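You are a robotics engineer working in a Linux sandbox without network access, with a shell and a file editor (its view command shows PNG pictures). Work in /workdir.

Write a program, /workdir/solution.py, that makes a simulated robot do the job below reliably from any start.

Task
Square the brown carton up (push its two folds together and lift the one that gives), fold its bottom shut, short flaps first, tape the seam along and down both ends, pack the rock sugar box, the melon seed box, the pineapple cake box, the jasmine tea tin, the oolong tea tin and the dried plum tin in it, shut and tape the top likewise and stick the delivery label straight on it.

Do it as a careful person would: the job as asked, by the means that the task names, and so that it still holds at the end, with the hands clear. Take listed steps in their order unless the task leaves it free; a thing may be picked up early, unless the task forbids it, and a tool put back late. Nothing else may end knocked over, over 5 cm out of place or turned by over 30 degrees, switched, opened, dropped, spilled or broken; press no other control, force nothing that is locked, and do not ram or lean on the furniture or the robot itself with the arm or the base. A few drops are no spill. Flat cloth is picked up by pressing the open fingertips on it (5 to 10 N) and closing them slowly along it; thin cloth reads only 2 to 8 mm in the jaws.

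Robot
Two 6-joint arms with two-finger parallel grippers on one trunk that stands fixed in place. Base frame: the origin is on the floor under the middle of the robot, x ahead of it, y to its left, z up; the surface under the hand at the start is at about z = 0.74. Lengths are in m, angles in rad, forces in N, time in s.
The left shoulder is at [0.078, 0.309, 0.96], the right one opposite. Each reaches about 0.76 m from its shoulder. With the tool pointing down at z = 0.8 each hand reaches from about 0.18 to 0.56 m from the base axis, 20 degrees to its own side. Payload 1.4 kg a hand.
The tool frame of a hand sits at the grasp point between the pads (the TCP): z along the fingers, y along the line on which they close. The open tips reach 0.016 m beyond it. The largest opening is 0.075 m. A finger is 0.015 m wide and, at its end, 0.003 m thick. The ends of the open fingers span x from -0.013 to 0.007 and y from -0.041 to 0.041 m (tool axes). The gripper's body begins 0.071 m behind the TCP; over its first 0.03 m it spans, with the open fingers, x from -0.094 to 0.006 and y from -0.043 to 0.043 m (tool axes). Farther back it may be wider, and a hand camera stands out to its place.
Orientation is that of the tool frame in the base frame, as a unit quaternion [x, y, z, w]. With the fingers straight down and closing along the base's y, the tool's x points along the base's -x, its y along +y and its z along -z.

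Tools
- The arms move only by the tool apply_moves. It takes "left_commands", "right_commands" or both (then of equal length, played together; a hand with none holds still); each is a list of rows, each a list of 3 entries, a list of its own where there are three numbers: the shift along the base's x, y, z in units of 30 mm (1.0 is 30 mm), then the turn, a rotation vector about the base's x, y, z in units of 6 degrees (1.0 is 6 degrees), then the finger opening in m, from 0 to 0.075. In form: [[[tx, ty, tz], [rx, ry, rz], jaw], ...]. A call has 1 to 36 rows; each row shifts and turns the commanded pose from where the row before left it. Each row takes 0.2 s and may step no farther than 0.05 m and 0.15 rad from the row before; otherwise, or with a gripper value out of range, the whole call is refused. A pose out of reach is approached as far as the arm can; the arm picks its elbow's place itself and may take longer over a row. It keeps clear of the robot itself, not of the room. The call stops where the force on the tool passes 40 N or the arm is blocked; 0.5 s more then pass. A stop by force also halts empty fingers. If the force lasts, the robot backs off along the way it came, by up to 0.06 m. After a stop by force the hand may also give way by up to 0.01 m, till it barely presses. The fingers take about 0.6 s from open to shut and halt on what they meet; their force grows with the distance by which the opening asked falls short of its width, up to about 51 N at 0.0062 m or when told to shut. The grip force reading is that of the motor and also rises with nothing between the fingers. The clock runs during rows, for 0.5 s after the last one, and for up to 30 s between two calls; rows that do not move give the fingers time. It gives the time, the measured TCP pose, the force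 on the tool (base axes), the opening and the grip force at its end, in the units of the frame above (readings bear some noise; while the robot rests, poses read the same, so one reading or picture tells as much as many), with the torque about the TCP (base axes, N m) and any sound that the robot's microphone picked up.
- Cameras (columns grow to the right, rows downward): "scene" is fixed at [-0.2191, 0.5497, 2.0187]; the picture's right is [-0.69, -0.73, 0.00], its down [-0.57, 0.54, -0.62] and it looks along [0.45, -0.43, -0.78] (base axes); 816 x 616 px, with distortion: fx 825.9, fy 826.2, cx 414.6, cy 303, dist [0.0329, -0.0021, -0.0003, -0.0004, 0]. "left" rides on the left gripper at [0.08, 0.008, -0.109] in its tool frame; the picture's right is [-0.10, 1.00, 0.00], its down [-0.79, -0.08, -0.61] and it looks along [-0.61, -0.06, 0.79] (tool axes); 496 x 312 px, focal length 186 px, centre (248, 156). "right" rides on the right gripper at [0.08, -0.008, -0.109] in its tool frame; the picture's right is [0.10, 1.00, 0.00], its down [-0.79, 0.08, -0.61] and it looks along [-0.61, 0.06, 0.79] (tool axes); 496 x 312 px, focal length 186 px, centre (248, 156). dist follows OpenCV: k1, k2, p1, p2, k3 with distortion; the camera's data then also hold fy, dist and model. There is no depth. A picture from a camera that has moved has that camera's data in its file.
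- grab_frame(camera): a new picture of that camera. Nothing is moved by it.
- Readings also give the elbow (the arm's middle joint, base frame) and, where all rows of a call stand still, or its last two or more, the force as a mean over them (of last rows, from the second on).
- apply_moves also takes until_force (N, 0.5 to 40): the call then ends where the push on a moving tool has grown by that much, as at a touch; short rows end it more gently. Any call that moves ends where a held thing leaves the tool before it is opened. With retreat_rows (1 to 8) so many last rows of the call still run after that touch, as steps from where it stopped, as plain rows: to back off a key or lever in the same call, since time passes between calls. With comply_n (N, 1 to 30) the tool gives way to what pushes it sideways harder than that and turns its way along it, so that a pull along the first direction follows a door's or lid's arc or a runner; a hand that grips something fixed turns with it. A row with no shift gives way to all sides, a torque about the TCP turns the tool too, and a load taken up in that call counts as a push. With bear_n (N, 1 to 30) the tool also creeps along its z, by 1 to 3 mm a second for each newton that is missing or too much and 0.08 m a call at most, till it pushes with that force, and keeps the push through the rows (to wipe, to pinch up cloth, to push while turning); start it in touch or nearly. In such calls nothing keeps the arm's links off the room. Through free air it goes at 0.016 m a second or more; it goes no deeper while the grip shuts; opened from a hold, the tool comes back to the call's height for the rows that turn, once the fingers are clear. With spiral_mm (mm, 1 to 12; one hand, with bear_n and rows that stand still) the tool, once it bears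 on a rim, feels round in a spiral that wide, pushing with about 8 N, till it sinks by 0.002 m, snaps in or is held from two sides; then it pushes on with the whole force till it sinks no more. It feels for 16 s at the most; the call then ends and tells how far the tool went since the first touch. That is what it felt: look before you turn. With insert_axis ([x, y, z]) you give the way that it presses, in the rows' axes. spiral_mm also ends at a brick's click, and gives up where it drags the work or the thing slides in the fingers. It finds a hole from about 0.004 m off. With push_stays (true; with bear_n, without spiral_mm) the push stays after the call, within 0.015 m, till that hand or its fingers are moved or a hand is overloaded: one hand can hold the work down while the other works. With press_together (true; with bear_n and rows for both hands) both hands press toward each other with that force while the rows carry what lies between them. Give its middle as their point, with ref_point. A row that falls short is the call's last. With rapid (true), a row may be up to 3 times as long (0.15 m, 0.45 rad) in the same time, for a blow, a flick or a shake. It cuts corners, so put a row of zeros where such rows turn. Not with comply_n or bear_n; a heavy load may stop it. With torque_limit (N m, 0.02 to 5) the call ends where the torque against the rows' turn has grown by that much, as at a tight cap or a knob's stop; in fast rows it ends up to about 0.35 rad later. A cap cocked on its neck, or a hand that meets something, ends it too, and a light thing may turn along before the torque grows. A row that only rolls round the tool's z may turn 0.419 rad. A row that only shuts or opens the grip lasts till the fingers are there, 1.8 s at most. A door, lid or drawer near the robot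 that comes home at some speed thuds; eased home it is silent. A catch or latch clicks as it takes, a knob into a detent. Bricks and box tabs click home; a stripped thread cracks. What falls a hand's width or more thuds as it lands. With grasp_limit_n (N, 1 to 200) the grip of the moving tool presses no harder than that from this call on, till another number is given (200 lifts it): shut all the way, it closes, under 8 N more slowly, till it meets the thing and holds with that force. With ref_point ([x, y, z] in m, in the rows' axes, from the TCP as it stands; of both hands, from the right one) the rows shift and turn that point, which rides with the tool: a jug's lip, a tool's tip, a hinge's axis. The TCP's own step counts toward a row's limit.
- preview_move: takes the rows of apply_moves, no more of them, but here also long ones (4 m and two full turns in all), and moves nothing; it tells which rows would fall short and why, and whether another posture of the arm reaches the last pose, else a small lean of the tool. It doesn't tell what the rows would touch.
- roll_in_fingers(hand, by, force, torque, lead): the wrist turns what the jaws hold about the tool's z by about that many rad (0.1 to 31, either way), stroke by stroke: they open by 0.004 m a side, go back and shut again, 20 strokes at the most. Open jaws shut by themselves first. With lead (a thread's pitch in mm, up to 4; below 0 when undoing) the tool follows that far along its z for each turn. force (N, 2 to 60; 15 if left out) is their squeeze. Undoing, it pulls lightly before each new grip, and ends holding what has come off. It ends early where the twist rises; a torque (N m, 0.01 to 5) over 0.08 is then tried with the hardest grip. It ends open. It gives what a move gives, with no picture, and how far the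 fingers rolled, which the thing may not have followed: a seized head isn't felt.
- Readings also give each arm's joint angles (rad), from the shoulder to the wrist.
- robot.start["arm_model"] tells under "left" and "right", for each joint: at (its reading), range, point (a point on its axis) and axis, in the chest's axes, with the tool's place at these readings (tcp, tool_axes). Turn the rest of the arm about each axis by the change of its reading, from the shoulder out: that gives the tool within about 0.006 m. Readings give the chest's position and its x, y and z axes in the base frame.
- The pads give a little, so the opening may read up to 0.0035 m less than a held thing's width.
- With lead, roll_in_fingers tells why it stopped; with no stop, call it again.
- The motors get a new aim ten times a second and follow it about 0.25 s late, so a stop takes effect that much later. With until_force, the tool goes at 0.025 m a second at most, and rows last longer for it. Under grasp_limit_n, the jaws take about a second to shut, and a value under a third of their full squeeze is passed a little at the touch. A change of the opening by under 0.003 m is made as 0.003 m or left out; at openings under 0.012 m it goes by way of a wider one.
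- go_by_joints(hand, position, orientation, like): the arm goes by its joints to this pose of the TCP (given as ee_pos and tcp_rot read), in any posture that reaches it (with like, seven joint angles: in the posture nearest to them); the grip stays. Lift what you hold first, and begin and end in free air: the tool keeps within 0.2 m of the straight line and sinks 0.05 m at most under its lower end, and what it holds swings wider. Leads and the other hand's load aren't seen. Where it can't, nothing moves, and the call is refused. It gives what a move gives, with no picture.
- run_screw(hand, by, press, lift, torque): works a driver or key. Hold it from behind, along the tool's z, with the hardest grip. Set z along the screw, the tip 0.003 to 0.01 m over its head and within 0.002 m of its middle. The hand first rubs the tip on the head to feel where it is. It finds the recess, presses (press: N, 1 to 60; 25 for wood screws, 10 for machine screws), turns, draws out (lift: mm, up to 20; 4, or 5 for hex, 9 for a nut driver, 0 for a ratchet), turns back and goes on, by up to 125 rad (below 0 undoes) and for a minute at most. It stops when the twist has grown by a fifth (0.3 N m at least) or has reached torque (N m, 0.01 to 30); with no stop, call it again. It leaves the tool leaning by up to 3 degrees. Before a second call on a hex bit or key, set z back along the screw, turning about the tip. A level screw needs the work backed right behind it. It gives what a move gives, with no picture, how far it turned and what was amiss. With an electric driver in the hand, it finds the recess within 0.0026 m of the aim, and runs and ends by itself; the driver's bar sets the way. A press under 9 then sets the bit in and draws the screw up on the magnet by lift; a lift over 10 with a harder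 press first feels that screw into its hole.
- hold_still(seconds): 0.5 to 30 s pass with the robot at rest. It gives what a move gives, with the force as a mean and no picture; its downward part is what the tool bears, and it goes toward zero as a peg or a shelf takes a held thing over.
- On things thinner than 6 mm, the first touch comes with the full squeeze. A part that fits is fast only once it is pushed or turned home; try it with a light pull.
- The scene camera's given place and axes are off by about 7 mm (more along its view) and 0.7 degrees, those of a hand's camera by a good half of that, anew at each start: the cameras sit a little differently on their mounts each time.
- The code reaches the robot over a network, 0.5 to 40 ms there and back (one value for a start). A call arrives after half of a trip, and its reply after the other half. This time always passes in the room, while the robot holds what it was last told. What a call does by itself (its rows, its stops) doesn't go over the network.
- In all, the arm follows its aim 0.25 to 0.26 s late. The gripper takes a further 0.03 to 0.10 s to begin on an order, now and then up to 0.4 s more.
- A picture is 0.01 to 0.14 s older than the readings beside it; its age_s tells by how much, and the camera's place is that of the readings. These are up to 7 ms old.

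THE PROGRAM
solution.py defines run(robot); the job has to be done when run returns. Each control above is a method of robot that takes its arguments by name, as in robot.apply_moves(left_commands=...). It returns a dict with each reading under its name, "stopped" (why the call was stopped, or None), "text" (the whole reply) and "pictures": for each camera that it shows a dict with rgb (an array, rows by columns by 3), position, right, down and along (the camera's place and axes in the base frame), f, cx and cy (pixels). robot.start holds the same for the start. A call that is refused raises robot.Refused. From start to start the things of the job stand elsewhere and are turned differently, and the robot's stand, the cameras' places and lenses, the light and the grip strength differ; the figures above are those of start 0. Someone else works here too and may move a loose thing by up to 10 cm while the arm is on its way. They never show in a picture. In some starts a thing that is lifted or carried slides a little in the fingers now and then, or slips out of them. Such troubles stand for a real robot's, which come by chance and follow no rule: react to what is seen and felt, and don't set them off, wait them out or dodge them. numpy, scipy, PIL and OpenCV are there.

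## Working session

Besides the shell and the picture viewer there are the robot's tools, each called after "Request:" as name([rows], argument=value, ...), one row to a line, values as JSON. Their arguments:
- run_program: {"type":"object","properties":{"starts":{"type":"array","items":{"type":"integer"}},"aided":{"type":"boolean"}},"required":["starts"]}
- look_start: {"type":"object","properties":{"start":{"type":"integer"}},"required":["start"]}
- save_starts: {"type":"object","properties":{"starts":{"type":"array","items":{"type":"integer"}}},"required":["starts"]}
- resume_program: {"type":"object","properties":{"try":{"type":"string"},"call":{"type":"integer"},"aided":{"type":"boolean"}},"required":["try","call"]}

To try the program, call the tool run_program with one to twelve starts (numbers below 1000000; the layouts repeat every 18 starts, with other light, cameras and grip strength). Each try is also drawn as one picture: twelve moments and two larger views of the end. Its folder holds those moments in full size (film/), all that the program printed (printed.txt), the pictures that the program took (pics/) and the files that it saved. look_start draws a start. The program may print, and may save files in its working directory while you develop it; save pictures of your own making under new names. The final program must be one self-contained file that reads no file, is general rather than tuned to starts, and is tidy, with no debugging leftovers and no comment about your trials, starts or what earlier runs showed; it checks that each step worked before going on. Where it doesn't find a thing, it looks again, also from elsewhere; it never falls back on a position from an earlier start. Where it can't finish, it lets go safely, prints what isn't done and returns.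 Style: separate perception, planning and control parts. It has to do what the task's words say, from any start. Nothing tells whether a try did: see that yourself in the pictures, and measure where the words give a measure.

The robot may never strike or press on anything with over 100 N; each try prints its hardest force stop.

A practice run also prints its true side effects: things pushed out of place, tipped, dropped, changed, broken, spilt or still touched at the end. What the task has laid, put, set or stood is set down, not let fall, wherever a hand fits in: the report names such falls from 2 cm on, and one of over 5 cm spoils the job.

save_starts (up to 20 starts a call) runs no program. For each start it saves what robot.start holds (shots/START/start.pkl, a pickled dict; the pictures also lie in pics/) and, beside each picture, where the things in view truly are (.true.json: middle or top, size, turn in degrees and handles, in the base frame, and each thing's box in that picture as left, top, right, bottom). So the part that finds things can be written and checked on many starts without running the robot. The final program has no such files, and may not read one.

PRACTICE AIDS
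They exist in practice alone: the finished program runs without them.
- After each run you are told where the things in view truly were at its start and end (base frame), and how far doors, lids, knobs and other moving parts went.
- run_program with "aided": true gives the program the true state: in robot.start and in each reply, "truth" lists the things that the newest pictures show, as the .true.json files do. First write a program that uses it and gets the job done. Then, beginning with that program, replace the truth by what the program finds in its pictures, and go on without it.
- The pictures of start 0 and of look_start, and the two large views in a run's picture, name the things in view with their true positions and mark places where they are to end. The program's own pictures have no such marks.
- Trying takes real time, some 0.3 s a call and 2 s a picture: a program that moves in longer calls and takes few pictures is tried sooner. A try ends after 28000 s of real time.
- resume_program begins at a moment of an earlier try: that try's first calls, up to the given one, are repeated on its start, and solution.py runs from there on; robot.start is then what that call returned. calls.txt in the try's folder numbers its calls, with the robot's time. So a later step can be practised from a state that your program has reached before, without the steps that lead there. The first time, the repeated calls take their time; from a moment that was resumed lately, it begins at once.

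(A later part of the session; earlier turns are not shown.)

```bash
cd /workdir; cat src/f1_carton.py src/f2_flaps.py
```

```text
# ======================================================================================
# Planning: opening the carton and moving it about
# ======================================================================================

# The angle of the right wall, and the pushes on its fold, inward and down, that take it there.
SQUEEZE = [(2, 15, 0), (4, 25, 0.5), (6, 29, 1.5), (10, 27, 2.7), (15, 24, 4), (20, 19, 5), (30, 14, 5), (42, 11, 6),
           (54, 8, 6.5), (66, 6.5, 8), (78, 5, 9), (90, 3, 12), (100, 1.2, 12)]
OVERBEND = [(110, 0, 10), (122, 0, 8), (130, 0, 7), (137, 0, 7)]
FLAT = 2                                    # the angle at which the flat carton lies
CAUGHT = 20                                 # from this angle on the open fingers can catch the right fold


def between(a, b, step=0.03):
    """A thing on its way from one place to another, the ends included."""
    spin = wrap(b.yaw - a.yaw)
    count = 2 + int(max(norm(b.place - a.place) / step, abs(spin) / 10))
    return [replace(a, place=a.place + (b.place - a.place) * t, yaw=a.yaw + spin * t) for t in np.linspace(0, 1, count)]


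def passing(a, b):
    """How the carton may come to rest on its way from one place and shape to another."""
    if a.lying != b.lying:
        return [b]
    if isinstance(b, FlatCarton):
        return between(a, b)
    a = a.opened(15) if isinstance(a, FlatCarton) else a
    first, last = (np.minimum([c.shear, *c.flaps.values()], [100] + [90] * 4) for c in (a, b))
    count = max(len(between(a, b)), 2 + int(np.abs(last - first).max() / 11))
    return [replace(b, place=place, yaw=yaw, shear=shear, flaps=dict(zip(b.flaps, flaps))) for place, yaw, (shear, *flaps)
            in zip(*(np.linspace(*ends, count) for ends in ((a.place, b.place), (a.yaw, b.yaw), (first, last))))]


def moved_to(thing, goal):
    return replace(thing, place=goal.place, yaw=goal.yaw)


def riding(waypoint, a, b):
    """A waypoint that goes along with a thing from one place to another."""
    return waypoint.turned(turn(Z, b.yaw - a.yaw), a.place).shifted(b.place - a.place)


def inward(hand, yaw, lean, slant):
    """Tool frame with the fingers down, leaning toward the other hand along yaw and slanting away from the robot."""
    return aim(yaw + 90, 90 - slant) @ turn(X, SIDE[hand] * lean)


def outward(hand, point, pitch):
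    """Tool frame with the fingers pointing straight away from the arm's base."""
    return aim(azimuth(point - arm_base(hand)), pitch)


def sliding(flat, goal):
    """Ways to slide the flat carton to a goal, with a fingertip bearing on each half."""
    pairs = [((-0.15, 0), (0.15, 0)), ((-0.11, 0), (0.11, 0)), ((-0.165, -0.09), (0.12, 0)), ((-0.15, 0), (0.15, 0.08))]
    for spots, *pitches in itertools.product(pairs, *[(72, GRIPPING_PITCH)] * 2):
        def at(c, bear=0.0, up=0.0, drag=0.0):
            pair = {}
            for hand, spot, pitch in zip(SIDE, spots, pitches):
                point, first, last = (f.place + turn(Z, f.yaw) @ vec(*spot, 0) for f in (c, flat, goal))
                pair[hand] = replace(pressing(point + (flat.size[2] + up) * Z, outward(hand, point, pitch), 0),
                                     force=drag * (last - first) / max(0.02, norm(last - first)) - bear * Z)
            return pair

        yield [*(reach(hand, at(flat, up=0.07)[hand]) for hand in SIDE),
               both(at(flat, up=0.01)), both(at(flat, 5), rows=3),
               both(*(at(c, 5, drag=3.2) for c in between(flat, goal)), speed=0.05, rows=2, level=True, after=goal),
               both(at(goal), at(goal, up=0.07), rows=3)]


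def astride(foot, along, R, angle, push=0.0, bear=0.0):
    """The open hand astride the right fold: one fingertip bears on the top wall, the other pushes from outside."""
    wall, jaw = 2 * HALF_WIDTH, 0.065
    top = BOARD + wall * sin(angle)
    up = top - jaw * R[2, 1]
    out = max(wall * cos(angle) - (top - up) * (R[:, 2] @ along) / R[2, 2], up * cos(angle) / sin(angle))
    outer = foot + (out + BOARD / 2) * along + up * Z
    return replace(pressing(outer + jaw / 2 * R[:, 1], R, 0, jaw), force=-push * along - bear * Z,
                   point=at_height(outer + jaw * R[:, 1], outer[2]))


def squaring(carton):
    """Ways to push the two folds together, lift the right one and bend the creases well past square.

    The left fingertip is planted beside the left fold. The shut right hand starts the right fold on its way,
    with the edge of its tips right on the crease, where the flat carton gives best; then it catches the fold
    between its open fingers, to bear it over. The carton may stand open at the start.
    """
    flat, shear = carton.flattened(), max(FLAT, carton.shear)
    along, ahead = heading(flat.yaw), heading(flat.yaw + 90)
    swept = (standing_block(flat.place - 0.02 * along, (0.41, flat.size[1], 0.16), flat.yaw),
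             standing_block(flat.fold(LEFT) - 0.055 * along, (0.11, flat.size[1], 0.11), flat.yaw, TABLE + 0.05))
    for offset, slant in itertools.product((0, -0.03, 0.03), (0, 12)):
        foot = flat.fold(RIGHT) - 0.149 * along + offset * ahead

        def stopping(angle, push=0.0):
            R = inward(LEFT, flat.yaw, np.interp(angle, [30, 90], [32, 42]), slant + 7)
            return replace(pressing(flat.fold(LEFT) - 0.008 * along + offset * ahead, R, 0),
                           force=0.9 * push * along - (3 + push / 3) * (push > 0) * Z)

        def lifting(angle, push=0.0, bear=0.0):
            R = inward(RIGHT, flat.yaw, 22 if shear < 5 else 10, slant + max(0, angle - 10) / 6)
            up = 0.15 * sin(angle) + (0.002 if shear < 5 else -0.005)
            return fingertip(foot + (0.15 * cos(angle) + 0.003) * along + up * Z, R, -push * along - bear * Z)

        def bending(angle, *forces):
            return astride(foot, along, inward(RIGHT, flat.yaw, 22, slant + 15), angle, *forces)

        def squeezing(right, first, last, after):
            stages = [(first, 3, 2 * (first > FLAT))] + [stage for stage in SQUEEZE if first <= stage[0] <= last]
            return both(*({LEFT: stopping(*stage[:2]), RIGHT: right(*stage)} for stage in stages), rows=4, after=after)

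        caught = max(CAUGHT, shear - 8)
        catching = bending(caught).shifted(0.008 * along)
        beside = {LEFT: stopping(shear).shifted(0.008 * Z), RIGHT: catching.shifted(0.05 * Z)}
        starting = []
        if shear < CAUGHT:
            touching = pressing(foot + 0.168 * along, lifting(shear).R, 4)
            starting = [move(RIGHT, touching, rows=4, feels=True),
                        move(RIGHT, lifting(shear).shifted((0.012 + shear / 4000) * along), rows=2, exact=True),
                        replace(squeezing(lifting, shear, 78, flat.opened(78)), hold=1),
                        both(*({LEFT: stopping(angle, 3), RIGHT: lifting(angle).shifted(gap * along)}
                               for angle, gap in ((60, 0), (42, 0.005), (30, 0.025))), rows=2, after=flat.opened(30)),
                        move(RIGHT, lifting(30).shifted(0.025 * along + 0.06 * Z), beside[RIGHT].shifted(0.02 * Z))]
            beside[RIGHT] = touching.shifted(0.012 * Z, force=NONE)
        yield [*(reach(hand, beside[hand].shifted(0.07 * Z)) for hand in SIDE), both(beside, exact=True, swept=swept),
               *starting, move(RIGHT, catching, after=flat.opened(caught)), squeezing(bending, caught, 100, flat.opened(100)),
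               move(LEFT, *(stopping(100).shifted(up * Z - out * along) for up, out in ((0.004, 0), (0.05, 0.035), (0.19, 0.06)))),
               move(RIGHT, *(bending(*stage) for stage in OVERBEND), rows=4, hold=12, after=flat.opened(135)),
               move(RIGHT, bending(125, 0, 4), bending(110, 0, 3), bending(100, 0, 2), bending(93),
                    bending(93).shifted(0.06 * Z + 0.03 * along), rows=3, after=flat.opened(90))]


def dragging(carton, goal):
    """Ways to pinch an upright long flap and slide the carton to a goal."""
    way = between(carton, goal)
    for pitch, along, side, flip, hand in itertools.product((85, 65, 45), (0, -0.06, 0.06), LONG_FLAPS, (0, 180), SIDE):
        if carton.flaps[side] < 20:
            grasp = on_flap(carton, side, Waypoint(carton.hinge(side)[0] + (FLAP - 0.015) * Z + along * carton.along,
                                                   aim(carton.yaw + flip, pitch), 0.04))
            end = riding(grasp, carton, goal)
            yield [reach(hand, grasp.shifted(0.07 * Z)), move(hand, grasp), pinch_card(hand, grasp),
                   move(hand, *(replace(riding(grasp, carton, c), jaw=0, force=0.5 * Z) for c in way), speed=0.06,
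                        level=True, after=goal, swept=[c.hull() for c in way[1:]]),
                   release(hand, end), move(hand, end.shifted(0.07 * Z))]


def at_end(hand, point, yaw, lean, slant, push=0.0, gap=0.0, lift=0.0):
    """A hand with its fingertips at its end of the carton, in line with a point in the carton's middle."""
    return fingertip(point - SIDE[hand] * (HALF_LENGTH + 0.005 + gap) * heading(yaw), inward(hand, yaw, lean, slant),
                     SIDE[hand] * push * heading(yaw) + lift * Z)


def shoving(carton, goal):
    """Ways to slide the carton to a goal between the fingertips of both hands."""
    way, height = between(carton, goal), carton.middle()[2] - TABLE + 0.01
    push = 7 if carton.taped and not carton.lying else 4.5
    leans = (35, 22) if carton.lying or min(carton.flaps[side] for side in SHORT_FLAPS) < 30 else (30, 20, 12)

    def handiest(hand, arm):
        def room(stance):
            return min(0.25, *(arm.aims(at_end(hand, c.point(up=height), c.yaw, *stance, push))[1] for c in (carton, goal)))

        return sorted(itertools.product(leans, (20, 0, 35, 50)), key=room, reverse=True)[:4]

    for stances in itertools.product(*(handiest(hand, Arm(hand)) for hand in SIDE)):
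        def at(c, share, gap=0.0, back=0.0):
            pair = {hand: at_end(hand, c.point(up=height), c.yaw, *stance, share * push, gap) for hand, stance in zip(SIDE, stances)}
            return {hand: w.shifted(-back * w.R[:, 2]) for hand, w in pair.items()}

        yield [*(reach(hand, at(carton, 0, 0.016, 0.05)[hand]) for hand in SIDE),
               both(at(carton, 0, 0.014), at(carton, 1), rows=3),
               both(*(at(c, 1) for c in way), at(goal, 1), rows=2, level=True, after=goal, swept=[c.hull() for c in way[1:]]),
               both(at(goal, 0, 0.014), at(goal, 0, 0.016, 0.05), rows=2)]


def shifting(carton, goal):
    """Ways to slide the carton to a goal, whatever its shape."""
    if isinstance(carton, FlatCarton):
        return sliding(carton, goal)
    return itertools.chain(() if carton.lying else dragging(carton, goal), shoving(carton, goal))


def rolling(carton):
    """Ways to take the carton between the fingertips at its centre of mass and roll it over its far edge.

    The hands lift it and turn it through most of the way in the air; the table takes it round the rest.
    """
    grip, hull = carton.balance() - 0.005 * carton.across, carton.hull()
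    high, back = grip[2] - TABLE, ((hull.corners() - grip) @ carton.across).max()
    radius, start = math.hypot(back, high), azimuth((-back, high))
    after = replace(carton, lying=False) if carton.lying else replace(carton, lying=True, taped=True, flaps=UNFOLDED)
    bear = 2 if after.taped else 1.5    # the open flaps take less
    for first, drift, lean in itertools.product((65, 55), (0, -0.02, -0.04), (42, 33)):
        def at(point, turned, push, gap=0.0, lift=0.0):
            """An untaped carton tends to fold up again; a skewed grip holds it square."""
            skew = (0 if after.taped else 0.007) * (cos(turned) * Z + sin(turned) * carton.across)
            return {hand: at_end(hand, point - SIDE[hand] * skew, carton.yaw, lean, max(5, first - turned), push, gap, lift)
                    for hand in SIDE}

        def arc(turned):
            edge = at_height(grip, TABLE) + (drift - high) * carton.across
            return edge + radius * (cos(start - turned) * carton.across + sin(start - turned) * Z)

        def in_air(share):
            height = radius * max(sin(start - spin * share - ahead) for ahead in (-10, 5, 20)) + 0.01
            return at(at_height(grip + (arc(lands) - grip) * share, TABLE + height), spin * share, 9, lift=0.8)

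        spin, lands, end = first - 5, first - 13, arc(90)
        after = replace(after, place=at_height(after.place + end - after.balance(), TABLE))
        over_edge = [at(arc(turned) - 0.003 * Z, max(spin, turned), 9, lift=-bear) for turned in (lands, (lands + 90) / 2, 90, 90)]
        upper = standing_block(grip + drift / 2 * carton.across, (0.23, 2 * radius, 0.2), carton.yaw, TABLE + 0.09)
        yield [*(reach(hand, at(grip + 0.07 * Z, 15, 0, 0.035)[hand]) for hand in SIDE),
               both(at(grip, 0, 0, 0.012), exact=True),
               both(at(grip, 0, 3), at(grip, 0, 9), rows=3, slack=0.022),
               both(*map(in_air, np.linspace(0, 1, 6)), *over_edge, speed=0.06, rows=3, after=after,
                    swept=(upper, after.hull()), comfort=(spin - (start - 90) + 16) / 30),
               both(at(end, 90, 0), at(end, 90, 0, 0.015), rows=3),
               both(at(end + 0.07 * Z, first - 25, 0, 0.04))]


# ======================================================================================
# Planning: the flaps
# ======================================================================================

# A flap's angle, with the push on a short flap or the torque on a long one that takes it there.
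SHORT_PUSH = [(0, 1), (10, 3), (20, 4), (30, 5), (45, 5), (60, 5), (75, 5), (92, 5), (110, 5), (125, 5), (135, 6)]
LONG_TWIST = [(0, 0), (10, 0.3), (20, 0.45), (35, 0.4), (50, 0.3), (65, 0.28), (80, 0.27)]


def on_flap(carton, side, waypoint, angle=None):
    """A waypoint that is given for an upright flap, turned with that flap."""
    hinge, way, _ = carton.hinge(side)
    return waypoint.turned(turn(way, -(carton.flaps[side] if angle is None else angle)), hinge)


def bracing(carton, hand):
    """Ways to steady the carton by its near flap: the legs that take hold and those that let go.

    The flap is held a little outward, so that the short flaps don't catch on its ends.
    """
    for pitch, flip in itertools.product((50, 70, 35, 95), (0, 180)):
        along = SIDE[hand] * carton.along
        upright = Waypoint(carton.hinge(NEAR)[0] + 0.05 * Z - 0.06 * along, aim(azimuth(along), pitch, flip), 0.05)
        grasp, hold = on_flap(carton, NEAR, upright), replace(on_flap(carton, NEAR, upright, -2), jaw=0)
        above = grasp.turned(turn(carton.along, 12), grasp.p).shifted(0.052 * Z - 0.02 * along)
        yield ([reach(hand, above), move(hand, grasp), pinch_card(hand, grasp),
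                move(hand, hold, exact=True), move(hand, replace(hold, force=-3 * Z), rows=3)],
               [move(hand, hold, replace(grasp, jaw=0), rows=2), release(hand, grasp), move(hand, above)])


def folding_short(carton, side, farthest):
    """Ways to push a short flap in with the hand on its side, near the wall that the other hand steadies."""
    square = replace(carton, shear=90)
    result = riding_wall(square, carton).with_flaps(**{side: 0.6 * farthest})
    for (take_hold, let_go), slant in itertools.product(bracing(carton, OTHER[side]), (20, 30, None)):
        def pushing(angle, push, lean=None, radius=0.06):
            stance = riding_wall(replace(carton, shear=np.interp(angle, [0, 30], [carton.shear, 90])), carton)
            hinge, way, into = stance.hinge(side)
            out, onward = cos(angle) * Z + sin(angle) * into, cos(angle) * into - sin(angle) * Z
            aside = np.interp(angle, [30, 75], [0.04, 0]) if slant is None else np.interp(angle, [45, 75], [0.05, 0.026])
            tip = hinge + SIDE[side] * aside * way + radius * out - 0.005 * onward
            lean = np.interp(angle, [30, 60, 110], [30, 18, 4]) if lean is None else lean
            if slant is None:
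                return fingertip(tip - 0.006 * onward, aim(azimuth(SIDE[side] * carton.along), 68 - 0.8 * lean), push * onward)
            return fingertip(tip, inward(side, carton.yaw, lean, slant - np.interp(angle, [40, 90], [0, 15])), push * onward)

        yield [*take_hold, reach(side, pushing(-30, 0, 30, 0.095)),
               move(side, pushing(-20, 0), after=result.with_flaps(**{side: farthest})),
               move(side, *(pushing(*stage) for stage in SHORT_PUSH if stage[0] <= 45), rows=4, slack=0.035),
               move(side, *(pushing(*stage) for stage in SHORT_PUSH if 45 < stage[0] <= farthest), rows=4, hold=7),
               move(side, *(pushing(angle, 0) for angle in (100, 70, 40) if angle < farthest),
                    pushing(25, 0, 30, 0.1), rows=2, after=result),
               *let_go]


def riding_wall(carton, before):
    """The carton shifted so that its near wall is where it was before."""
    return replace(carton, place=carton.place + before.wall(NEAR)[0] - carton.wall(NEAR)[0])


def keeping_down(carton):
    """Ways for the right fingertip to keep the right flap down: the legs that press it, and the one that leaves it."""
    hinge, _, into = carton.hinge(RIGHT)
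    first = min(carton.flaps[RIGHT], 75)
    for flip, pitch in ((0, 85), (180, 60), (0, 70), (180, 80)):
        def down(angle, push, up=0.0):
            return pressing(hinge - 0.036 * carton.across + 0.052 * (cos(angle) * Z + sin(angle) * into) + (0.002 + up) * Z,
                            aim(carton.yaw + flip, pitch), push)

        yield ([reach(RIGHT, down(first, 0, 0.075)),
                move(RIGHT, down(first, 0, 0.012), down((first + 95) / 2, 1.8), down(95, 3), rows=4,
                     after=carton.with_flaps(right=88))],
               [move(RIGHT, down(85, 0), down(first, 0, 0.075), rows=3)])


def folding_long(carton, side):
    """Ways to pinch a long flap at its left end and fold it; the hand lies so flat that it passes the other one.

    The right flap is kept down while the first long flap goes over it.
    """
    hinge, way, _ = carton.hinge(side)
    aids = keeping_down(carton) if side == FAR else [([], [])]
    for (press, leave), pitch in itertools.product(aids, (6, 12, 0)):
        grasp = Waypoint(hinge - 0.095 * carton.along + 0.046 * Z, aim(carton.yaw, pitch), 0.04)

        def folded(angle, torque=0.0, push=3.0 if carton.taped else 5.0, jaw=0.0):
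            return replace(on_flap(carton, side, grasp, angle), jaw=jaw, force=-push * Z, point=hinge, torque=-torque * way)

        def state(angle):
            return carton.with_flaps(**{side: angle, RIGHT: 88})

        taken, loose = on_flap(carton, side, grasp), folded(50, 0, 0, 0.025)
        stages = [stage for stage in LONG_TWIST if stage[0] >= min(carton.flaps[side] - 5, 80)]
        yield [reach(LEFT, taken.shifted(0.03 * Z - 0.06 * carton.along)),
               move(LEFT, taken.shifted(0.004 * Z - 0.045 * carton.along), exact=True), move(LEFT, taken, slack=0.012),
               pinch_card(LEFT, taken), *press,
               *(move(LEFT, folded(*stage), rows=4, hold=12 * (stage is stages[-1]), width=(0.0005, 0.008), slack=0.02,
                      after=state(stage[0])) for stage in stages),
               move(LEFT, replace(loose, jaw=0), rows=6, after=state(50)), release(LEFT, loose),
               move(LEFT, loose.shifted(0.005 * Z - 0.05 * carton.along), loose.shifted(0.05 * Z - 0.06 * carton.along),
                    after=state(46)), *leave]
```

```bash
cd /workdir; cat src/b_arm.py src/e_travel.py; cat dev/lg.sh; cat dev/h.py
```

```text
# ======================================================================================
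# Models: the arms
# ======================================================================================

LEFT, RIGHT = 'left', 'right'
SIDE = {LEFT: 1, RIGHT: -1}
OTHER = {LEFT: RIGHT, RIGHT: LEFT}
OPEN = 0.075
TIP = vec(-0.003, 0, 0.016)                 # end of the fingers, in the tool frame
GRIPPING_PITCH = 54                         # from here on the fingers press with their rubber ends
CAMERA = vec(0.08, 0, -0.109)
WRIST_TO_TCP = vec(0.044, 0, 0.1664)
UPPER_ARM, FOREARM, WRIST_LINK = 0.264, vec(0.245, 0, 0.06), 0.074
FLANGE = np.array([[0, 0, 1], [0, 1, 0], [-1, 0, 0.0]])
JOINT_MIN = vec(-2.583, -1.536, 0.035, -1.536, 0.17, -2.059)   # joint 5 is kept off its singular ends
JOINT_MAX = vec(3.019, 2.059, 3.054, 1.536, 2.97, 2.059)
STIFFNESS = vec(80, 80, 80, 10, 10, 10)     # N m per radian
HEAD = Block(vec(-0.005, 0, 1.495), vec(0.07, 0.105, 0.05), np.eye(3))
TRUNK = Block(vec(0, 0, 0.86), vec(0.15, 0.4, 0.04), np.eye(3))
MAST = Block(vec(-0.03, 0, 1.2), vec(0.03, 0.03, 0.3), np.eye(3))


def arm_base(hand):
    return vec(0.06, 0.3 * SIDE[hand], 0.96)


def ideal_chain(hand, q, tilt=np.eye(3)):
    """Joint places, joint axes, the axes of the forearm and the pose of the tool, as the robot reckons them."""
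    s = SIDE[hand]
    A1 = tilt @ from_rotvec(-s * q[0] * Z)
    A2 = A1 @ from_rotvec(q[1] * Y)
    A3 = A2 @ from_rotvec((q[2] - math.pi / 2) * Y)
    A4 = A3 @ from_rotvec(q[3] * Y)
    A5 = A4 @ from_rotvec(s * (q[4] - math.pi / 2) * Z)
    R = A5 @ from_rotvec(-s * q[5] * X) @ FLANGE
    shoulder = arm_base(hand) + 0.02 * A1[:, 0]
    elbow = shoulder + UPPER_ARM * A2[:, 2]
    bend = elbow + A3 @ FOREARM
    wrist = bend + WRIST_LINK * A4[:, 0]
    places = np.array([arm_base(hand), shoulder, elbow, bend, wrist, wrist])
    axes = np.array([-s * Z, A1[:, 1], A1[:, 1], A1[:, 1], s * A4[:, 2], -s * A5[:, 0]])
    return places, axes, A3, wrist + R @ WRIST_TO_TCP, R


def ideal_pose(hand, q):
    return ideal_chain(hand, q)[3:]


def ideal_joints(hand, p, R):
    """Joint angles for a tool pose, and how much farther the arm could stretch."""
    s = SIDE[hand]
    w = p - R @ WRIST_TO_TCP - arm_base(hand)
    swing = math.atan2(w[1], w[0])
    A = from_rotvec(swing * Z)
    z = A.T @ R[:, 2]
    yaw = math.asin(min(1, max(-1, z[1])))
    pitch = math.atan2(-z[2], z[0])
    if pitch < -math.pi / 2:
        pitch += 2 * math.pi
    out = math.hypot(w[0], w[1]) - 0.02 - WRIST_LINK * math.cos(pitch)
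    up = w[2] + WRIST_LINK * math.sin(pitch)
    span, lower = math.hypot(out, up), math.hypot(FOREARM[0], FOREARM[2])
    fold = math.acos(min(1, max(-1, (span ** 2 - UPPER_ARM ** 2 - lower ** 2) / (2 * UPPER_ARM * lower))))
    q2 = math.atan2(out, up) - math.atan2(lower * math.sin(fold), UPPER_ARM + lower * math.cos(fold))
    q3 = fold + math.atan2(FOREARM[2], FOREARM[0])
    B = (A @ from_rotvec(pitch * Y) @ from_rotvec(yaw * Z)).T @ R @ FLANGE.T
    q = vec(-s * swing, q2, q3, pitch - q2 - q3 + math.pi / 2, math.pi / 2 + s * yaw,
            -s * math.atan2(B[2, 1], B[1, 1]))
    return q, UPPER_ARM + lower - span


def joint_room(q):
    return min((q - JOINT_MIN).min(), (JOINT_MAX - q).min())


def sag(q):
    """How far the joints give under the arm's own weight without the motors reading it."""
    wrist = 1.1 * math.sin(q[1] + q[2] + q[3])
    elbow = wrist + 4.9 * math.sin(q[1] + q[2] - 0.24)
    return vec(0, 0.0014 * (elbow + 9 * math.sin(q[1])), 0.0014 * elbow, 0.0096 * wrist, 0, 0)


FINGER_BALLS = np.array([[-0.003, 0.001, 0.012, 0.004], [-0.007, 0.003, -0.002, 0.007], [-0.003, 0.005, -0.022, 0.009],
                         [-0.025, 0.005, -0.016, 0.009], [-0.005, 0.009, -0.042, 0.011], [-0.03, 0.008, -0.038, 0.012],
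                         [-0.055, 0.008, -0.037, 0.011]]
                        + [[x, 0.012, -0.06, 0.013] for x in (-0.005, -0.031, -0.057, -0.083)])
PALM_BALLS = np.array([[x, y, -0.088, 0.02] for x in (-0.076, -0.044, -0.012) for y in (-0.024, 0, 0.024)]
                      + [[-0.044, 0, -0.125, 0.034], [*CAMERA, 0.02], [0.045, 0, -0.125, 0.012],
                         [0.015, 0, -0.135, 0.012]])
TIP_BALLS, BOTH_FINGERS = 6, 2 * len(FINGER_BALLS)
CAMERA_BALL = BOTH_FINGERS + len(PALM_BALLS) - 3
FINGER_CORNERS = np.array([[x, y, 0.016] for x in (-0.013, 0.007) for y in (0, 0.003)]
                          + [[0.007, 0, -0.07], [0.007, 0.025, -0.07], [0.007, 0.025, -0.05], [-0.065, 0, -0.035],
                             [-0.065, 0.02, -0.05]])
# The outline of the open left gripper, from left to right as its camera sees it; the right one is its mirror image.
GRIPPER_EDGES = np.array([[[6.7, -57.4, -44], [4.1, -45.4, -8]], [[-14.8, -37.5, 2], [-30.7, -37.5, -22]],
                          [[-6.8, -22, -67.7], [-6.8, -8, -67.7]], [[0.7, 8, -60.5], [0.7, 22, -60.5]],
                          [[-30.7, 37.5, -22], [-14.8, 37.5, 2]], [[4.1, 45.4, -8], [6.7, 57.4, -44]]]) / 1000


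def lowest_of_tips(p, R):
    """The height of the lowest corner of the shut fingers' ends."""
    return (p + R @ TIP)[2] - np.abs(R[2, :2]) @ vec(0.01, 0.003)


def hand_balls(jaw):
    """The gripper as balls (x, y, z, radius) in the tool frame, the TIP_BALLS of the fingers' ends first."""
    finger = FINGER_BALLS + vec(0, jaw / 2, 0, 0)
    return np.vstack([np.stack([finger, finger * vec(1, -1, 1, 1)], axis=1).reshape(-1, 4), PALM_BALLS])


class Arm:
    """An arm as it truly stands, in terms of the joint angles that its motors read.

    Its errors are six joint offsets, the shift of the tool in a middling posture and the tilt of its foot.
    """

    def __init__(self, hand, errors=(0,) * 11):
        self.hand, self.offsets, self.shift, self.tilt = hand, vec(*errors[:6]), NONE, from_rotvec([*errors[9:], 0])
        middling = vec(0.38, 0.15 * SIDE[hand], 0.82)
        self.shift = middling + errors[6:9] - self.pose(ideal_joints(hand, middling, aim(0, 90))[0])[0]

    def chain(self, q):
        places, axes, forearm, p, R = ideal_chain(self.hand, q + self.offsets + sag(q), self.tilt)
        return places + self.shift, axes, forearm, p + self.shift, R

    def pose(self, q):
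        return self.chain(q)[3:]

    def joints(self, p, R):
        """Joint angles for a tool pose, and the room left to the nearest limit (below 0: out of reach)."""
        foot = arm_base(self.hand)
        q, stretch = ideal_joints(self.hand, foot + (p - self.shift - foot) @ self.tilt, self.tilt.T @ R)
        q = q - self.offsets - sag(q - self.offsets)
        return q, min(joint_room(q), 10 * stretch)

    def aims(self, waypoint, load=None):
        """The joint aims that make the soft arm hold a waypoint, and the room left to their limits."""
        q, room = self.joints(waypoint.p, waypoint.R)
        pushes = [(waypoint.force, waypoint.p if waypoint.point is None else waypoint.point)]
        if load is not None:
            pushes.append((load.weight * Z, waypoint.p + waypoint.R @ load.centre))
        elif not waypoint.force.any() and not waypoint.torque.any():
            return q, room
        places, axes = self.chain(q)[:2]
        moments = sum(np.cross(point - places, force) for force, point in pushes) + waypoint.torque
        q = q + (axes * moments).sum(axis=1) / STIFFNESS
        return q, min(room, joint_room(q))

    def lead(self, waypoint):
        """How far the command has to lie beyond a waypoint for its force."""
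        return norm(self.pose(self.aims(waypoint)[0])[0] - waypoint.p)

    def balls(self, q, jaw, load=None):
        """The gripper, what it holds and the links, as balls in the base frame."""
        (_, shoulder, elbow, bend, wrist, _), axes, forearm, p, R = self.chain(q)
        tool = hand_balls(jaw) if load is None else np.vstack([hand_balls(jaw), load.balls])
        root = elbow + FOREARM[2] * forearm[:, 2]
        links = [[*(wrist + out * SIDE[self.hand] * axes[4]), 0.033] for out in (0, 0.045, 0.077)] + [[*bend, 0.045]]
        links += [[*(root + (bend - root) * t), 0.038] for t in (0.8, 0.6, 0.4, 0.2)] + [[*(root + elbow) / 2, 0.06]]
        links += [[*(shoulder + (elbow - shoulder) * t), 0.045] for t in (0.75, 0.5, 0.25)] + [[*shoulder, 0.06]]
        return np.vstack([np.column_stack([p + tool[:, :3] @ R.T, tool[:, 3]]), links])


@dataclass
class Load:
    """What a hand holds: its weight, centre of mass and balls, in the tool frame."""
    weight: float
    centre: np.ndarray
    balls: np.ndarray


@dataclass
class Waypoint:
    """Where the tool is to be, and the force (at a point) and torque that it is to exert there."""
    p: np.ndarray
    R: np.ndarray
    jaw: float = 0.0
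    force: np.ndarray = field(default_factory=NONE.copy)
    point: np.ndarray = None
    torque: np.ndarray = field(default_factory=NONE.copy)

    def shifted(self, by, **changes):
        point = None if self.point is None else self.point + by
        return replace(self, p=self.p + by, point=point, **changes)

    def turned(self, Q, pivot, **changes):
        point = None if self.point is None else pivot + Q @ (self.point - pivot)
        return replace(self, p=pivot + Q @ (self.p - pivot), R=Q @ self.R, point=point, **changes)


def fingertip(point, R, force=NONE, jaw=0.0):
    """Waypoint that has the end of the fingers at a point."""
    return Waypoint(point - R @ TIP, R, jaw, force, point)


def pressing(point, R, push, jaw=0.0):
    """Waypoint that has the lowest corner of the fingers bear down on a point."""
    return fingertip(point + 0.01 * abs(R[2, 0]) * Z, R, -push * Z, jaw)


# ======================================================================================
# Planning: free ways
# ======================================================================================

ROBOT_BODY = [standing_block(vec(0, 0), (0.31, 0.82, 0.9), foot=0), replace(MAST, half=MAST.half + 0.01), HEAD]
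KEPT_OFF = [replace(block, half=block.half + 0.018) for block in ROBOT_BODY[:1]] + ROBOT_BODY[1:]   # nearer moves are refused
PARKED = vec(-0.55, -0.35, 1.55, 1.3, math.pi / 2, 0)
TRAVEL_MARGIN = 0.03


class Trouble(Exception):
    """A step didn't go as it should."""


def apart(balls, others):
    return (np.linalg.norm(balls[:, None, :3] - others[:, :3], axis=-1) - balls[:, 3:] - others[:, 3]).min()


def allowed(balls, others):
    """How far a commanded posture is from being refused for coming near the robot's trunk or its other arm."""
    balls = balls[:-4]
    return min((KEPT_OFF[0].distance(balls[:, :3]) - balls[:, 3]).min() + 0.003, apart(balls, others) + 0.008)


class Space:
    """What one arm has to keep clear of; its fingers and its load may touch the work."""

    def __init__(self, arm, blocks, others=None, load=None, work=()):
        self.arm, self.others, self.load, self.work = arm, others, load, len(work)
        self.blocks = blocks = [*work, *blocks, *KEPT_OFF]
        self.middles = np.array([b.middle for b in blocks])
        self.halves = np.array([b.half for b in blocks])
        self.axes = np.array([b.axes for b in blocks])
        self.rounds = np.array([[b.is_round] for b in blocks])

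    def clearance(self, q, jaw, fingers=True):
        """Least distance of the arm from anything; the fingers may be left out where they are to touch."""
        balls = self.arm.balls(q, jaw, self.load)[:-4]
        points, radii = balls[:, :3], balls[:, 3]
        gaps = box_distance((points[None] - self.middles[:, None]) @ self.axes, self.halves[:, None], self.rounds) - radii
        gaps[:self.work, :BOTH_FINGERS] = gaps[:self.work, BOTH_FINGERS + len(PALM_BALLS):-9] = 1
        heights = points[:, 2] - radii - TABLE
        heights[CAMERA_BALL] += 0.01    # the camera is flatter than its ball
        least = np.vstack([gaps, heights])[:, 0 if fingers else TIP_BALLS:].min()
        least = min(least, (np.linalg.norm(points[:-3] - arm_base(self.arm.hand), axis=1) - radii[:-3]).min() - 0.082)
        return least if self.others is None else min(least, apart(balls, self.others))


def plan_travel(space, start, goal, jaw):
    """Joint postures from start to goal, with clear straight joint moves between them."""
    arm = space.arm
    ends = [(q, space.clearance(q, jaw) - 0.003) for q in (start, goal)]

    def is_clear(q):
        needed = min(TRAVEL_MARGIN, *(c + 0.04 * np.abs(q - end).max() for end, c in ends))
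        return space.clearance(q, jaw) >= needed

    def is_free(a, b):
        steps = int(np.abs((b - a) * vec(1, 1, 1, 0.6, 0.6, 0.5)).max() / 0.025) + 2
        order = sorted(range(1, steps), key=lambda i: -(i & -i))
        return all(is_clear(a + (b - a) * i / steps) for i in order)

    if is_free(start, goal):
        return [start, goal]
    nodes = [start, goal, PARKED]
    for q in (start, goal):
        p, R = arm.pose(q)
        for back, up in ((0.04, 0), (0.08, 0), (0, 0.05), (0.04, 0.05), (0, 0.11), (0.08, 0.1), (0.04, 0.18)):
            via, room = arm.joints(p - back * R[:, 2] + up * Z, R)
            if room > 0.02:
                nodes.append(via)
        nodes += [q - vec(0, lift, 0, 0, 0, 0) for lift in (0.15, 0.35, 0.7)]
    chance = np.random.default_rng(0)
    blocked, free = {(0, 1), (1, 0)}, set()
    for spread in (0.0, 0.2, 0.35, 0.6):
        for _ in range(40 if spread else 0):
            q = start + (goal - start) * chance.choice([0, 1, chance.random()]) + chance.normal(0, spread, 6)
            nodes.append(np.clip(q - vec(0, spread, 0, 0, 0, 0), JOINT_MIN + 0.2, JOINT_MAX - 0.2))
        nodes[2:] = [q for q in nodes[2:] if is_clear(q) and arm.joints(*arm.pose(q))[1] > 0]
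        for _ in range(400):
            way = shortest_way(nodes, blocked)
            if way is None:
                break
            for a, b in zip(way, way[1:]):
                if (a, b) not in free and not is_free(nodes[a], nodes[b]):
                    blocked |= {(a, b), (b, a)}
                    break
                free.add((a, b))
            else:
                return [nodes[i] for i in way]
    raise Trouble(f'no free way for the {arm.hand} arm')


def shortest_way(nodes, blocked):
    """Indices of the shortest chain from node 0 to node 1 that uses no blocked pair."""
    nodes = np.array(nodes)
    lengths = np.linalg.norm(nodes[:, None] - nodes, axis=-1) + 0.1
    queue, done = [(0.0, 0.0, [0])], set()
    while queue:
        _, cost, way = heapq.heappop(queue)
        last = way[-1]
        if last == 1:
            return way
        if last not in done:
            done.add(last)
            for i in range(len(nodes)):
                if i not in done and (last, i) not in blocked:
                    total = cost + lengths[last, i]
                    heapq.heappush(queue, (total + lengths[i, 1], total, way + [i]))
    return None


def merit(space, waypoints, fingers=False):
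    """How comfortable a chain of waypoints is, in joint room and clearance; below 0 it can't be done."""
    worst = 1.0
    for w in waypoints:
        worst = min(worst, space.arm.aims(w, space.load)[1] / 0.3)
        if worst < 0:
            break
        worst = min(worst, space.clearance(space.arm.joints(w.p, w.R)[0], w.jaw, fingers) / 0.02)
    return worst


def best_of(options, score, what):
    """The option with the highest score; the first among equals."""
    top, best = max(((score(option), option) for option in options), key=lambda pair: pair[0])
    if top < 0:
        raise Trouble(f'no way to {what}')
    return best


# ======================================================================================
# Planning: viewpoints
# ======================================================================================

SIGHT = vec(-sin(20), 0, cos(20))       # a line of sight of a hand's camera that passes clear of the fingers


def viewpoints(space, target, distances, pitches, rolls=(0,), step=30):
    """Comfortable postures from which the hand's camera looks at a target."""
    ahead = azimuth(target - arm_base(space.arm.hand))
    for distance, pitch, roll, swing in itertools.product(distances, pitches, rolls, range(-90, 91, step)):
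        R = aim(ahead + swing, pitch, roll)
        q, room = space.arm.joints(target - R @ (distance * SIGHT + CAMERA), R)
        if room > 0.12 and space.clearance(q, OPEN) > 0.025:
            yield q


def parking_posture(arm, scene, blocks):
    """A folded posture in which the arm hides least of the table from the scene camera."""
    spots = scene.project(np.array(list(itertools.product(np.arange(0.25, 0.7, 0.03), np.arange(-0.6, 0.3, 0.03), [0.8]))))

    def score(q):
        view = replace(scene, hidden=np.zeros_like(scene.hidden))
        view.hide_balls(arm.balls(q, OPEN))
        return view.is_open(spots).mean() - 0.02 * norm(q - PARKED) if Space(arm, blocks).clearance(q, OPEN) > 0.03 else -1

    return best_of((PARKED + vec(swing, -back, 0.6 * back, 0, 0, 0) for swing in (0, -0.35, -0.7)
                    for back in (0, 0.4)), score, 'park')


def watching(space, target, scene, start):
    """A near posture that looks at a target from another side than the scene camera, and leaves it in its view."""
    to_scene = unit(scene - target)

    def score(q):
        balls = space.arm.balls(q, OPEN)
        off_line = np.linalg.norm(np.cross(balls[:, :3] - target, to_scene), axis=1) - balls[:, 3]
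        p, R = space.arm.pose(q)
        return 10 * min(off_line.min(), 0.15) - max(0.5, unit(p + R @ CAMERA - target) @ to_scene) - 0.05 * norm(q - start)

    return max(viewpoints(space, target, (0.3, 0.37), (50, 70, 90), (-40, 0, 40)), key=score, default=None)


def facing_viewpoints(spaces, spots, facing, things):
    """Hands and postures from which their cameras see spots on a face, the best first."""
    target, options = spots.mean(axis=0), []
    for hand, space in spaces.items():
        for q in viewpoints(space, target, (0.26, 0.33, 0.4), (35, 55, 75, 95, 110), (-45, 0, 45)):
            p, R = space.arm.pose(q)
            eye = p + R @ CAMERA
            score = in_sight(eye, spots, facing, things).mean() * min(0.8, unit(eye - target) @ facing)
            options += [(score - 0.3 * norm(eye - target), hand, q)] * int(score > 0)
    return [option[1:] for option in sorted(options, key=lambda option: -option[0])]


def table_touches(space, table, targets):
    """Waypoints that have the shut fingers bear on bare table near the targets, each at another slant."""
    hand = space.arm.hand
    spots = [vec(x, y, TABLE) for x in np.arange(0.24, 0.64, 0.025) for y in np.arange(-0.6, 0.4, 0.025)]
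    for target, (pitch, lean) in zip(targets, ((50, 0), (75, 30), (75, -30))):
        for spot in sorted(spots, key=lambda spot: norm(spot - target))[:200]:
            touch = pressing(spot, outward(hand, spot, pitch) @ turn(X, SIDE[hand] * lean), 5)
            if table.room_at(spot)[0] > 0.04 and merit(space, [touch.shifted(up * Z) for up in (0.018, 0.06)], True) > 0.8:
                if min(block.distance(spot[None])[0] for block in space.blocks) > 0.025:
                    yield touch
                    break


def varied_viewpoints(space, targets):
    """A posture for each target, as unlike each other as can be."""
    chosen = []
    for target in targets:
        options = list(viewpoints(space, target, (0.28, 0.36, 0.45), (15, 35, 55, 75, 95), (-90, -45, 0, 45, 90)))
        if options:
            def novelty(q):
                far = norm(space.arm.pose(q)[0] - target)
                return min([norm((q - other) * vec(2, 1, 1, 1, 1, 0.7)) for other in chosen] + [2.0]) - 4 * far
            chosen.append(max(options, key=novelty))
    return chosen


#!/bin/bash
# lg.sh RUN starts... : troubles in the logs
r=$1; shift
for s in "$@"; do echo "== $s"; grep -E "^[0-9]+ |Trying|at leg|recover|TROUBLE|quite" /workdir/runs/${r}_start$s/log.txt | sed -E 's/^([0-9]+) [a-z_]+ call ([0-9]+).*/[\1:\2]/; s/Trying again: //; s/   recover at call ([0-9]+).*/(rec \1)/; s/  +/ /g' | cut -c1-170 | awk '!(/^\[/||/^\(/){ if(seen[$0]++>1) next } {printf "%s ", $0} END{print ""}' | cut -c1-1300; done
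"""experiment harness on top of full.py"""
import sys,pickle,time
sys.path.insert(0,'/workdir/dev')
from full import *
import full
np.set_printoptions(precision=3,suppress=True,linewidth=170)
class Rec:
    def __init__(s,robot,n=0,truth=None):
        s._r=robot; s.n=n; s.start=robot.start; s.Refused=robot.Refused; s.T=truth or {}; s._note(robot.start)
    def _note(s,r):
        for t in r.get('truth',[]): s.T[t['name']]=t
    def __getattr__(s,k):
        f=getattr(s._r,k)
        def g(**a):
            s.n+=1; r=f(**a); s._note(r); return r
        return g
def state(a,names='FBF BBF LBF RBF LW'):
    t=a.robot.T; s=''
    for k,v in t.items():
        if k.startswith('brown carton ') and 'now' in v:
            n=''.join(w[0] for w in k.split()[2:]).upper()
            if n in names.split(): s+=f" {n}={v['now']:.0f}"
    c=t['brown carton']; return f"{c['centre']} yaw {c['yaw']} tilt {c['tilt']}{s}"
def save(a,name,**v):
    d=dict(n=a.robot.n,T=a.robot.T,command=a.command,load=a.load,arm=a.arm,v=v)
    pickle.dump(d,open(name+'.pkl','wb')); print('CHECKPOINT',name,'call',a.robot.n)
def load(robot,path):
    d=pickle.load(open('/workdir/runs/'+path+'.pkl','rb')); a=Arms(Rec(robot,d['n'],d['T'])); a.command=d['command']; a.load=d['load']; a.arm=d.get('arm',a.arm)
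    return a,type('V',(),d['v'])
def space(a,hand,blocks=()): return Space(a.arm[hand],blocks,a.balls(OTHER[hand]),a.load[hand])
def travel(a,hand,w,blocks=()):
    q1,room=a.arm[hand].joints(w.p,w.R)
    if room<0: raise Trouble(f'unreachable {q1}')
    a.by_joints(hand,plan_travel(space(a,hand,blocks),a.joints(hand),q1,w.jaw),w.jaw)
def park(a,hand,blocks=(),jaw=OPEN): travel(a,hand,Waypoint(*a.arm[hand].pose(PARKED),jaw),blocks)
def grab(a,c): return a.picture(c)
def things(a):
    return [standing_block(t['centre'],t['size'],t['yaw']) for k,t in a.robot.T.items() if k.endswith((' box',' tin'))]
def wsave(w,name,**v):
    a=w.arms; d={k:x for k,x in w.__dict__.items() if k not in('arms','eyes','v')}
    pickle.dump(dict(n=a.robot.n,T=a.robot.T,command=a.command,load=a.load,cal=w.eyes.calibration,gains=w.eyes.gains,d=d,v=v),open(name+'.pkl','wb')); print('CHECKPOINT',name,'call',a.robot.n)
def wload(robot,path,cls=None):
    d=pickle.load(open('/workdir/runs/'+path+'.pkl','rb')); cls=cls or getattr(full,'Job',Workplace); w=cls.__new__(cls)
    w.arms=Arms(Rec(robot,d['n'],d['T'])); w.eyes=Eyes(w.arms); w.eyes.adopt(d['cal']); w.eyes.gains=d['gains']; w.arms.command=d['command']; w.arms.load=d['load']; w.__dict__.update(d['d']); w.fixtures=w.table.blocks(); w.v=type('V',(),d['v'])
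    return w
def fake(things,cal=None,table=None,fixtures=None,q=None):
    """offline workplace with arms at given joints"""
    class R: pass
    r=R(); r.start={}; q=q or {h:PARKED for h in SIDE}
    for h in SIDE:
        p,M=ideal_pose(h,q[h]); r.start.update({h+'_ee_pos':p,h+'_tcp_rot':Rotation.from_matrix(M).as_quat(),h+'_joint angles':np.insert(q[h],2,0),h+'_width':OPEN})
    w=Job.__new__(Job); w.arms=Arms(r); w.eyes=Eyes(w.arms); w.eyes.adopt(cal or Calibration()); w.things=dict(things); w.table=table; w.fixtures=fixtures if fixtures is not None else table.blocks(); w.parked=q; w.packed=[]
    return w
def oload(path):
    d=pickle.load(open('/workdir/runs/'+path+'.pkl','rb')); w=fake(d['d']['things'],d['cal'],d['d']['table'],q=d['d']['parked']); w.__dict__.update(d['d']); w.parked={h:np.minimum(q,[PARKED[0],9,9,9,9,9]) for h,q in w.parked.items()}; w.T=d['T']; w.fixtures=w.table.blocks(); return w
def why(space,w,fingers=True):
    q,room=space.arm.joints(w.p,w.R); b=space.arm.balls(q,w.jaw,space.load)[0 if fingers else TIP_BALLS:-4]
    g=box_distance((b[None,:,:3]-space.middles[:,None])@space.axes,space.halves[:,None],space.rounds)-b[:,3]; i,j=np.unravel_index(g.argmin(),g.shape)
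    return f'room {room:.2f} q {np.degrees(q).round()} clr {space.clearance(q,w.jaw,fingers):.3f} block {space.middles[i]} {g.min():.3f} ball {j-len(b)} table {(b[:,2]-b[:,3]).min()-TABLE:.3f}'
import traceback
def watch(w):
    """keep every view with the things as then believed"""
    w.eyes.seen=[]; shoot=w.eyes.shoot
    def sh(c):
        s=shoot(c); v=w.eyes.calibration.view(s)
        w.eyes.seen.append((w.arms.robot.n,c,replace(v,rgb=v.rgb.astype(np.float16)),dict(w.things),dict(w.arms.robot.T))); del w.eyes.seen[:-24]; return s
    w.eyes.shoot=sh
def dump(w): pickle.dump(w.eyes.seen,open('views.pkl','wb'))
def views(run):
    return [(n,c,replace(v,rgb=v.rgb.astype(np.float32)),th,T) for n,c,v,th,T in pickle.load(open(f'/workdir/runs/{run}/views.pkl','rb'))]
def session(robot,path,body):
    w=wload(robot,path); watch(w)
    try: body(w,w.arms)
    except Trouble as e: print('TROUBLE',e,'|',' < '.join(f'{f.name}:{f.lineno}' for f in traceback.extract_tb(e.__traceback__)[:0:-1]),'call',w.arms.robot.n)
    finally: dump(w)
def diag(P,legs,carton,lim=0.5):
    balls,cm,work=dict(P.resting),dict(P.resting),blocks_of([carton])
    for i,leg in enumerate(legs):
        later=work if leg.after is None else blocks_of([leg.after]); bad={}
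        if leg.swept and P.room_for(*leg.swept)/0.02<lim: print(' leg',i,'swept',round(P.room_for(*leg.swept),3))
        for k,ws in enumerate(zip(*leg.chains.values())):
            for h,w in zip(leg.chains,ws):
                s=Space(P.arms[h],P.blocks+work*(leg.speed==0),balls[OTHER[h]],P.loads[h],work if later is work else ())
                q=s.arm.joints(w.p,w.R)[0]; qa,room=s.arm.aims(w,s.load); b=balls[h]=s.arm.balls(q,w.jaw,s.load); c=s.clearance(q,w.jaw,leg.speed==0)
                if room/0.3<min(lim,bad.get(h+'q',(9,))[0]): bad[h+'q']=(room/0.3,f'#{k} q {np.degrees(q).round()} aim {np.degrees(qa).round()}')
                if norm(w.force)>4:
                    cm[h]=s.arm.balls(qa,w.jaw); al=allowed(cm[h],cm[OTHER[h]])/0.012
                    if al<min(lim,bad.get(h+'a',(9,))[0]): bad[h+'a']=(al,f'#{k} allowed; apart {apart(cm[h][:-4],cm[OTHER[h]]):.3f}')
                else: cm[h]=b
                if c/0.02<min(lim,bad.get(h+'c',(9,))[0]):
                    b=b[:-4]; g=box_distance((b[None,:,:3]-s.middles[:,None])@s.axes,s.halves[:,None],s.rounds)-b[:,3]; m=np.unravel_index(np.abs(g-c).argmin(),g.shape)
                    o=np.linalg.norm(b[:,None,:3]-s.others[:,:3],axis=-1)-b[:,3:]-s.others[:,3]
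                    bad[h+'c']=(c/0.02,f'#{k} '+(f'block {m[0]} {s.middles[m[0]].round(2)} ball {m[1]}/{len(b)}' if abs(g[m]-c)<1e-9 else f'other arm {np.unravel_index(o.argmin(),o.shape)}'.replace('np.int64','') if abs(o.min()-c)<1e-9 else f'table/self ball {(b[:,2]-b[:,3]).argmin()}'))
        for k,(v,t) in bad.items(): print(f' leg {i} {k} {v:.2f} {t}')
        work=later

Arm.tilt=np.eye(3)
```

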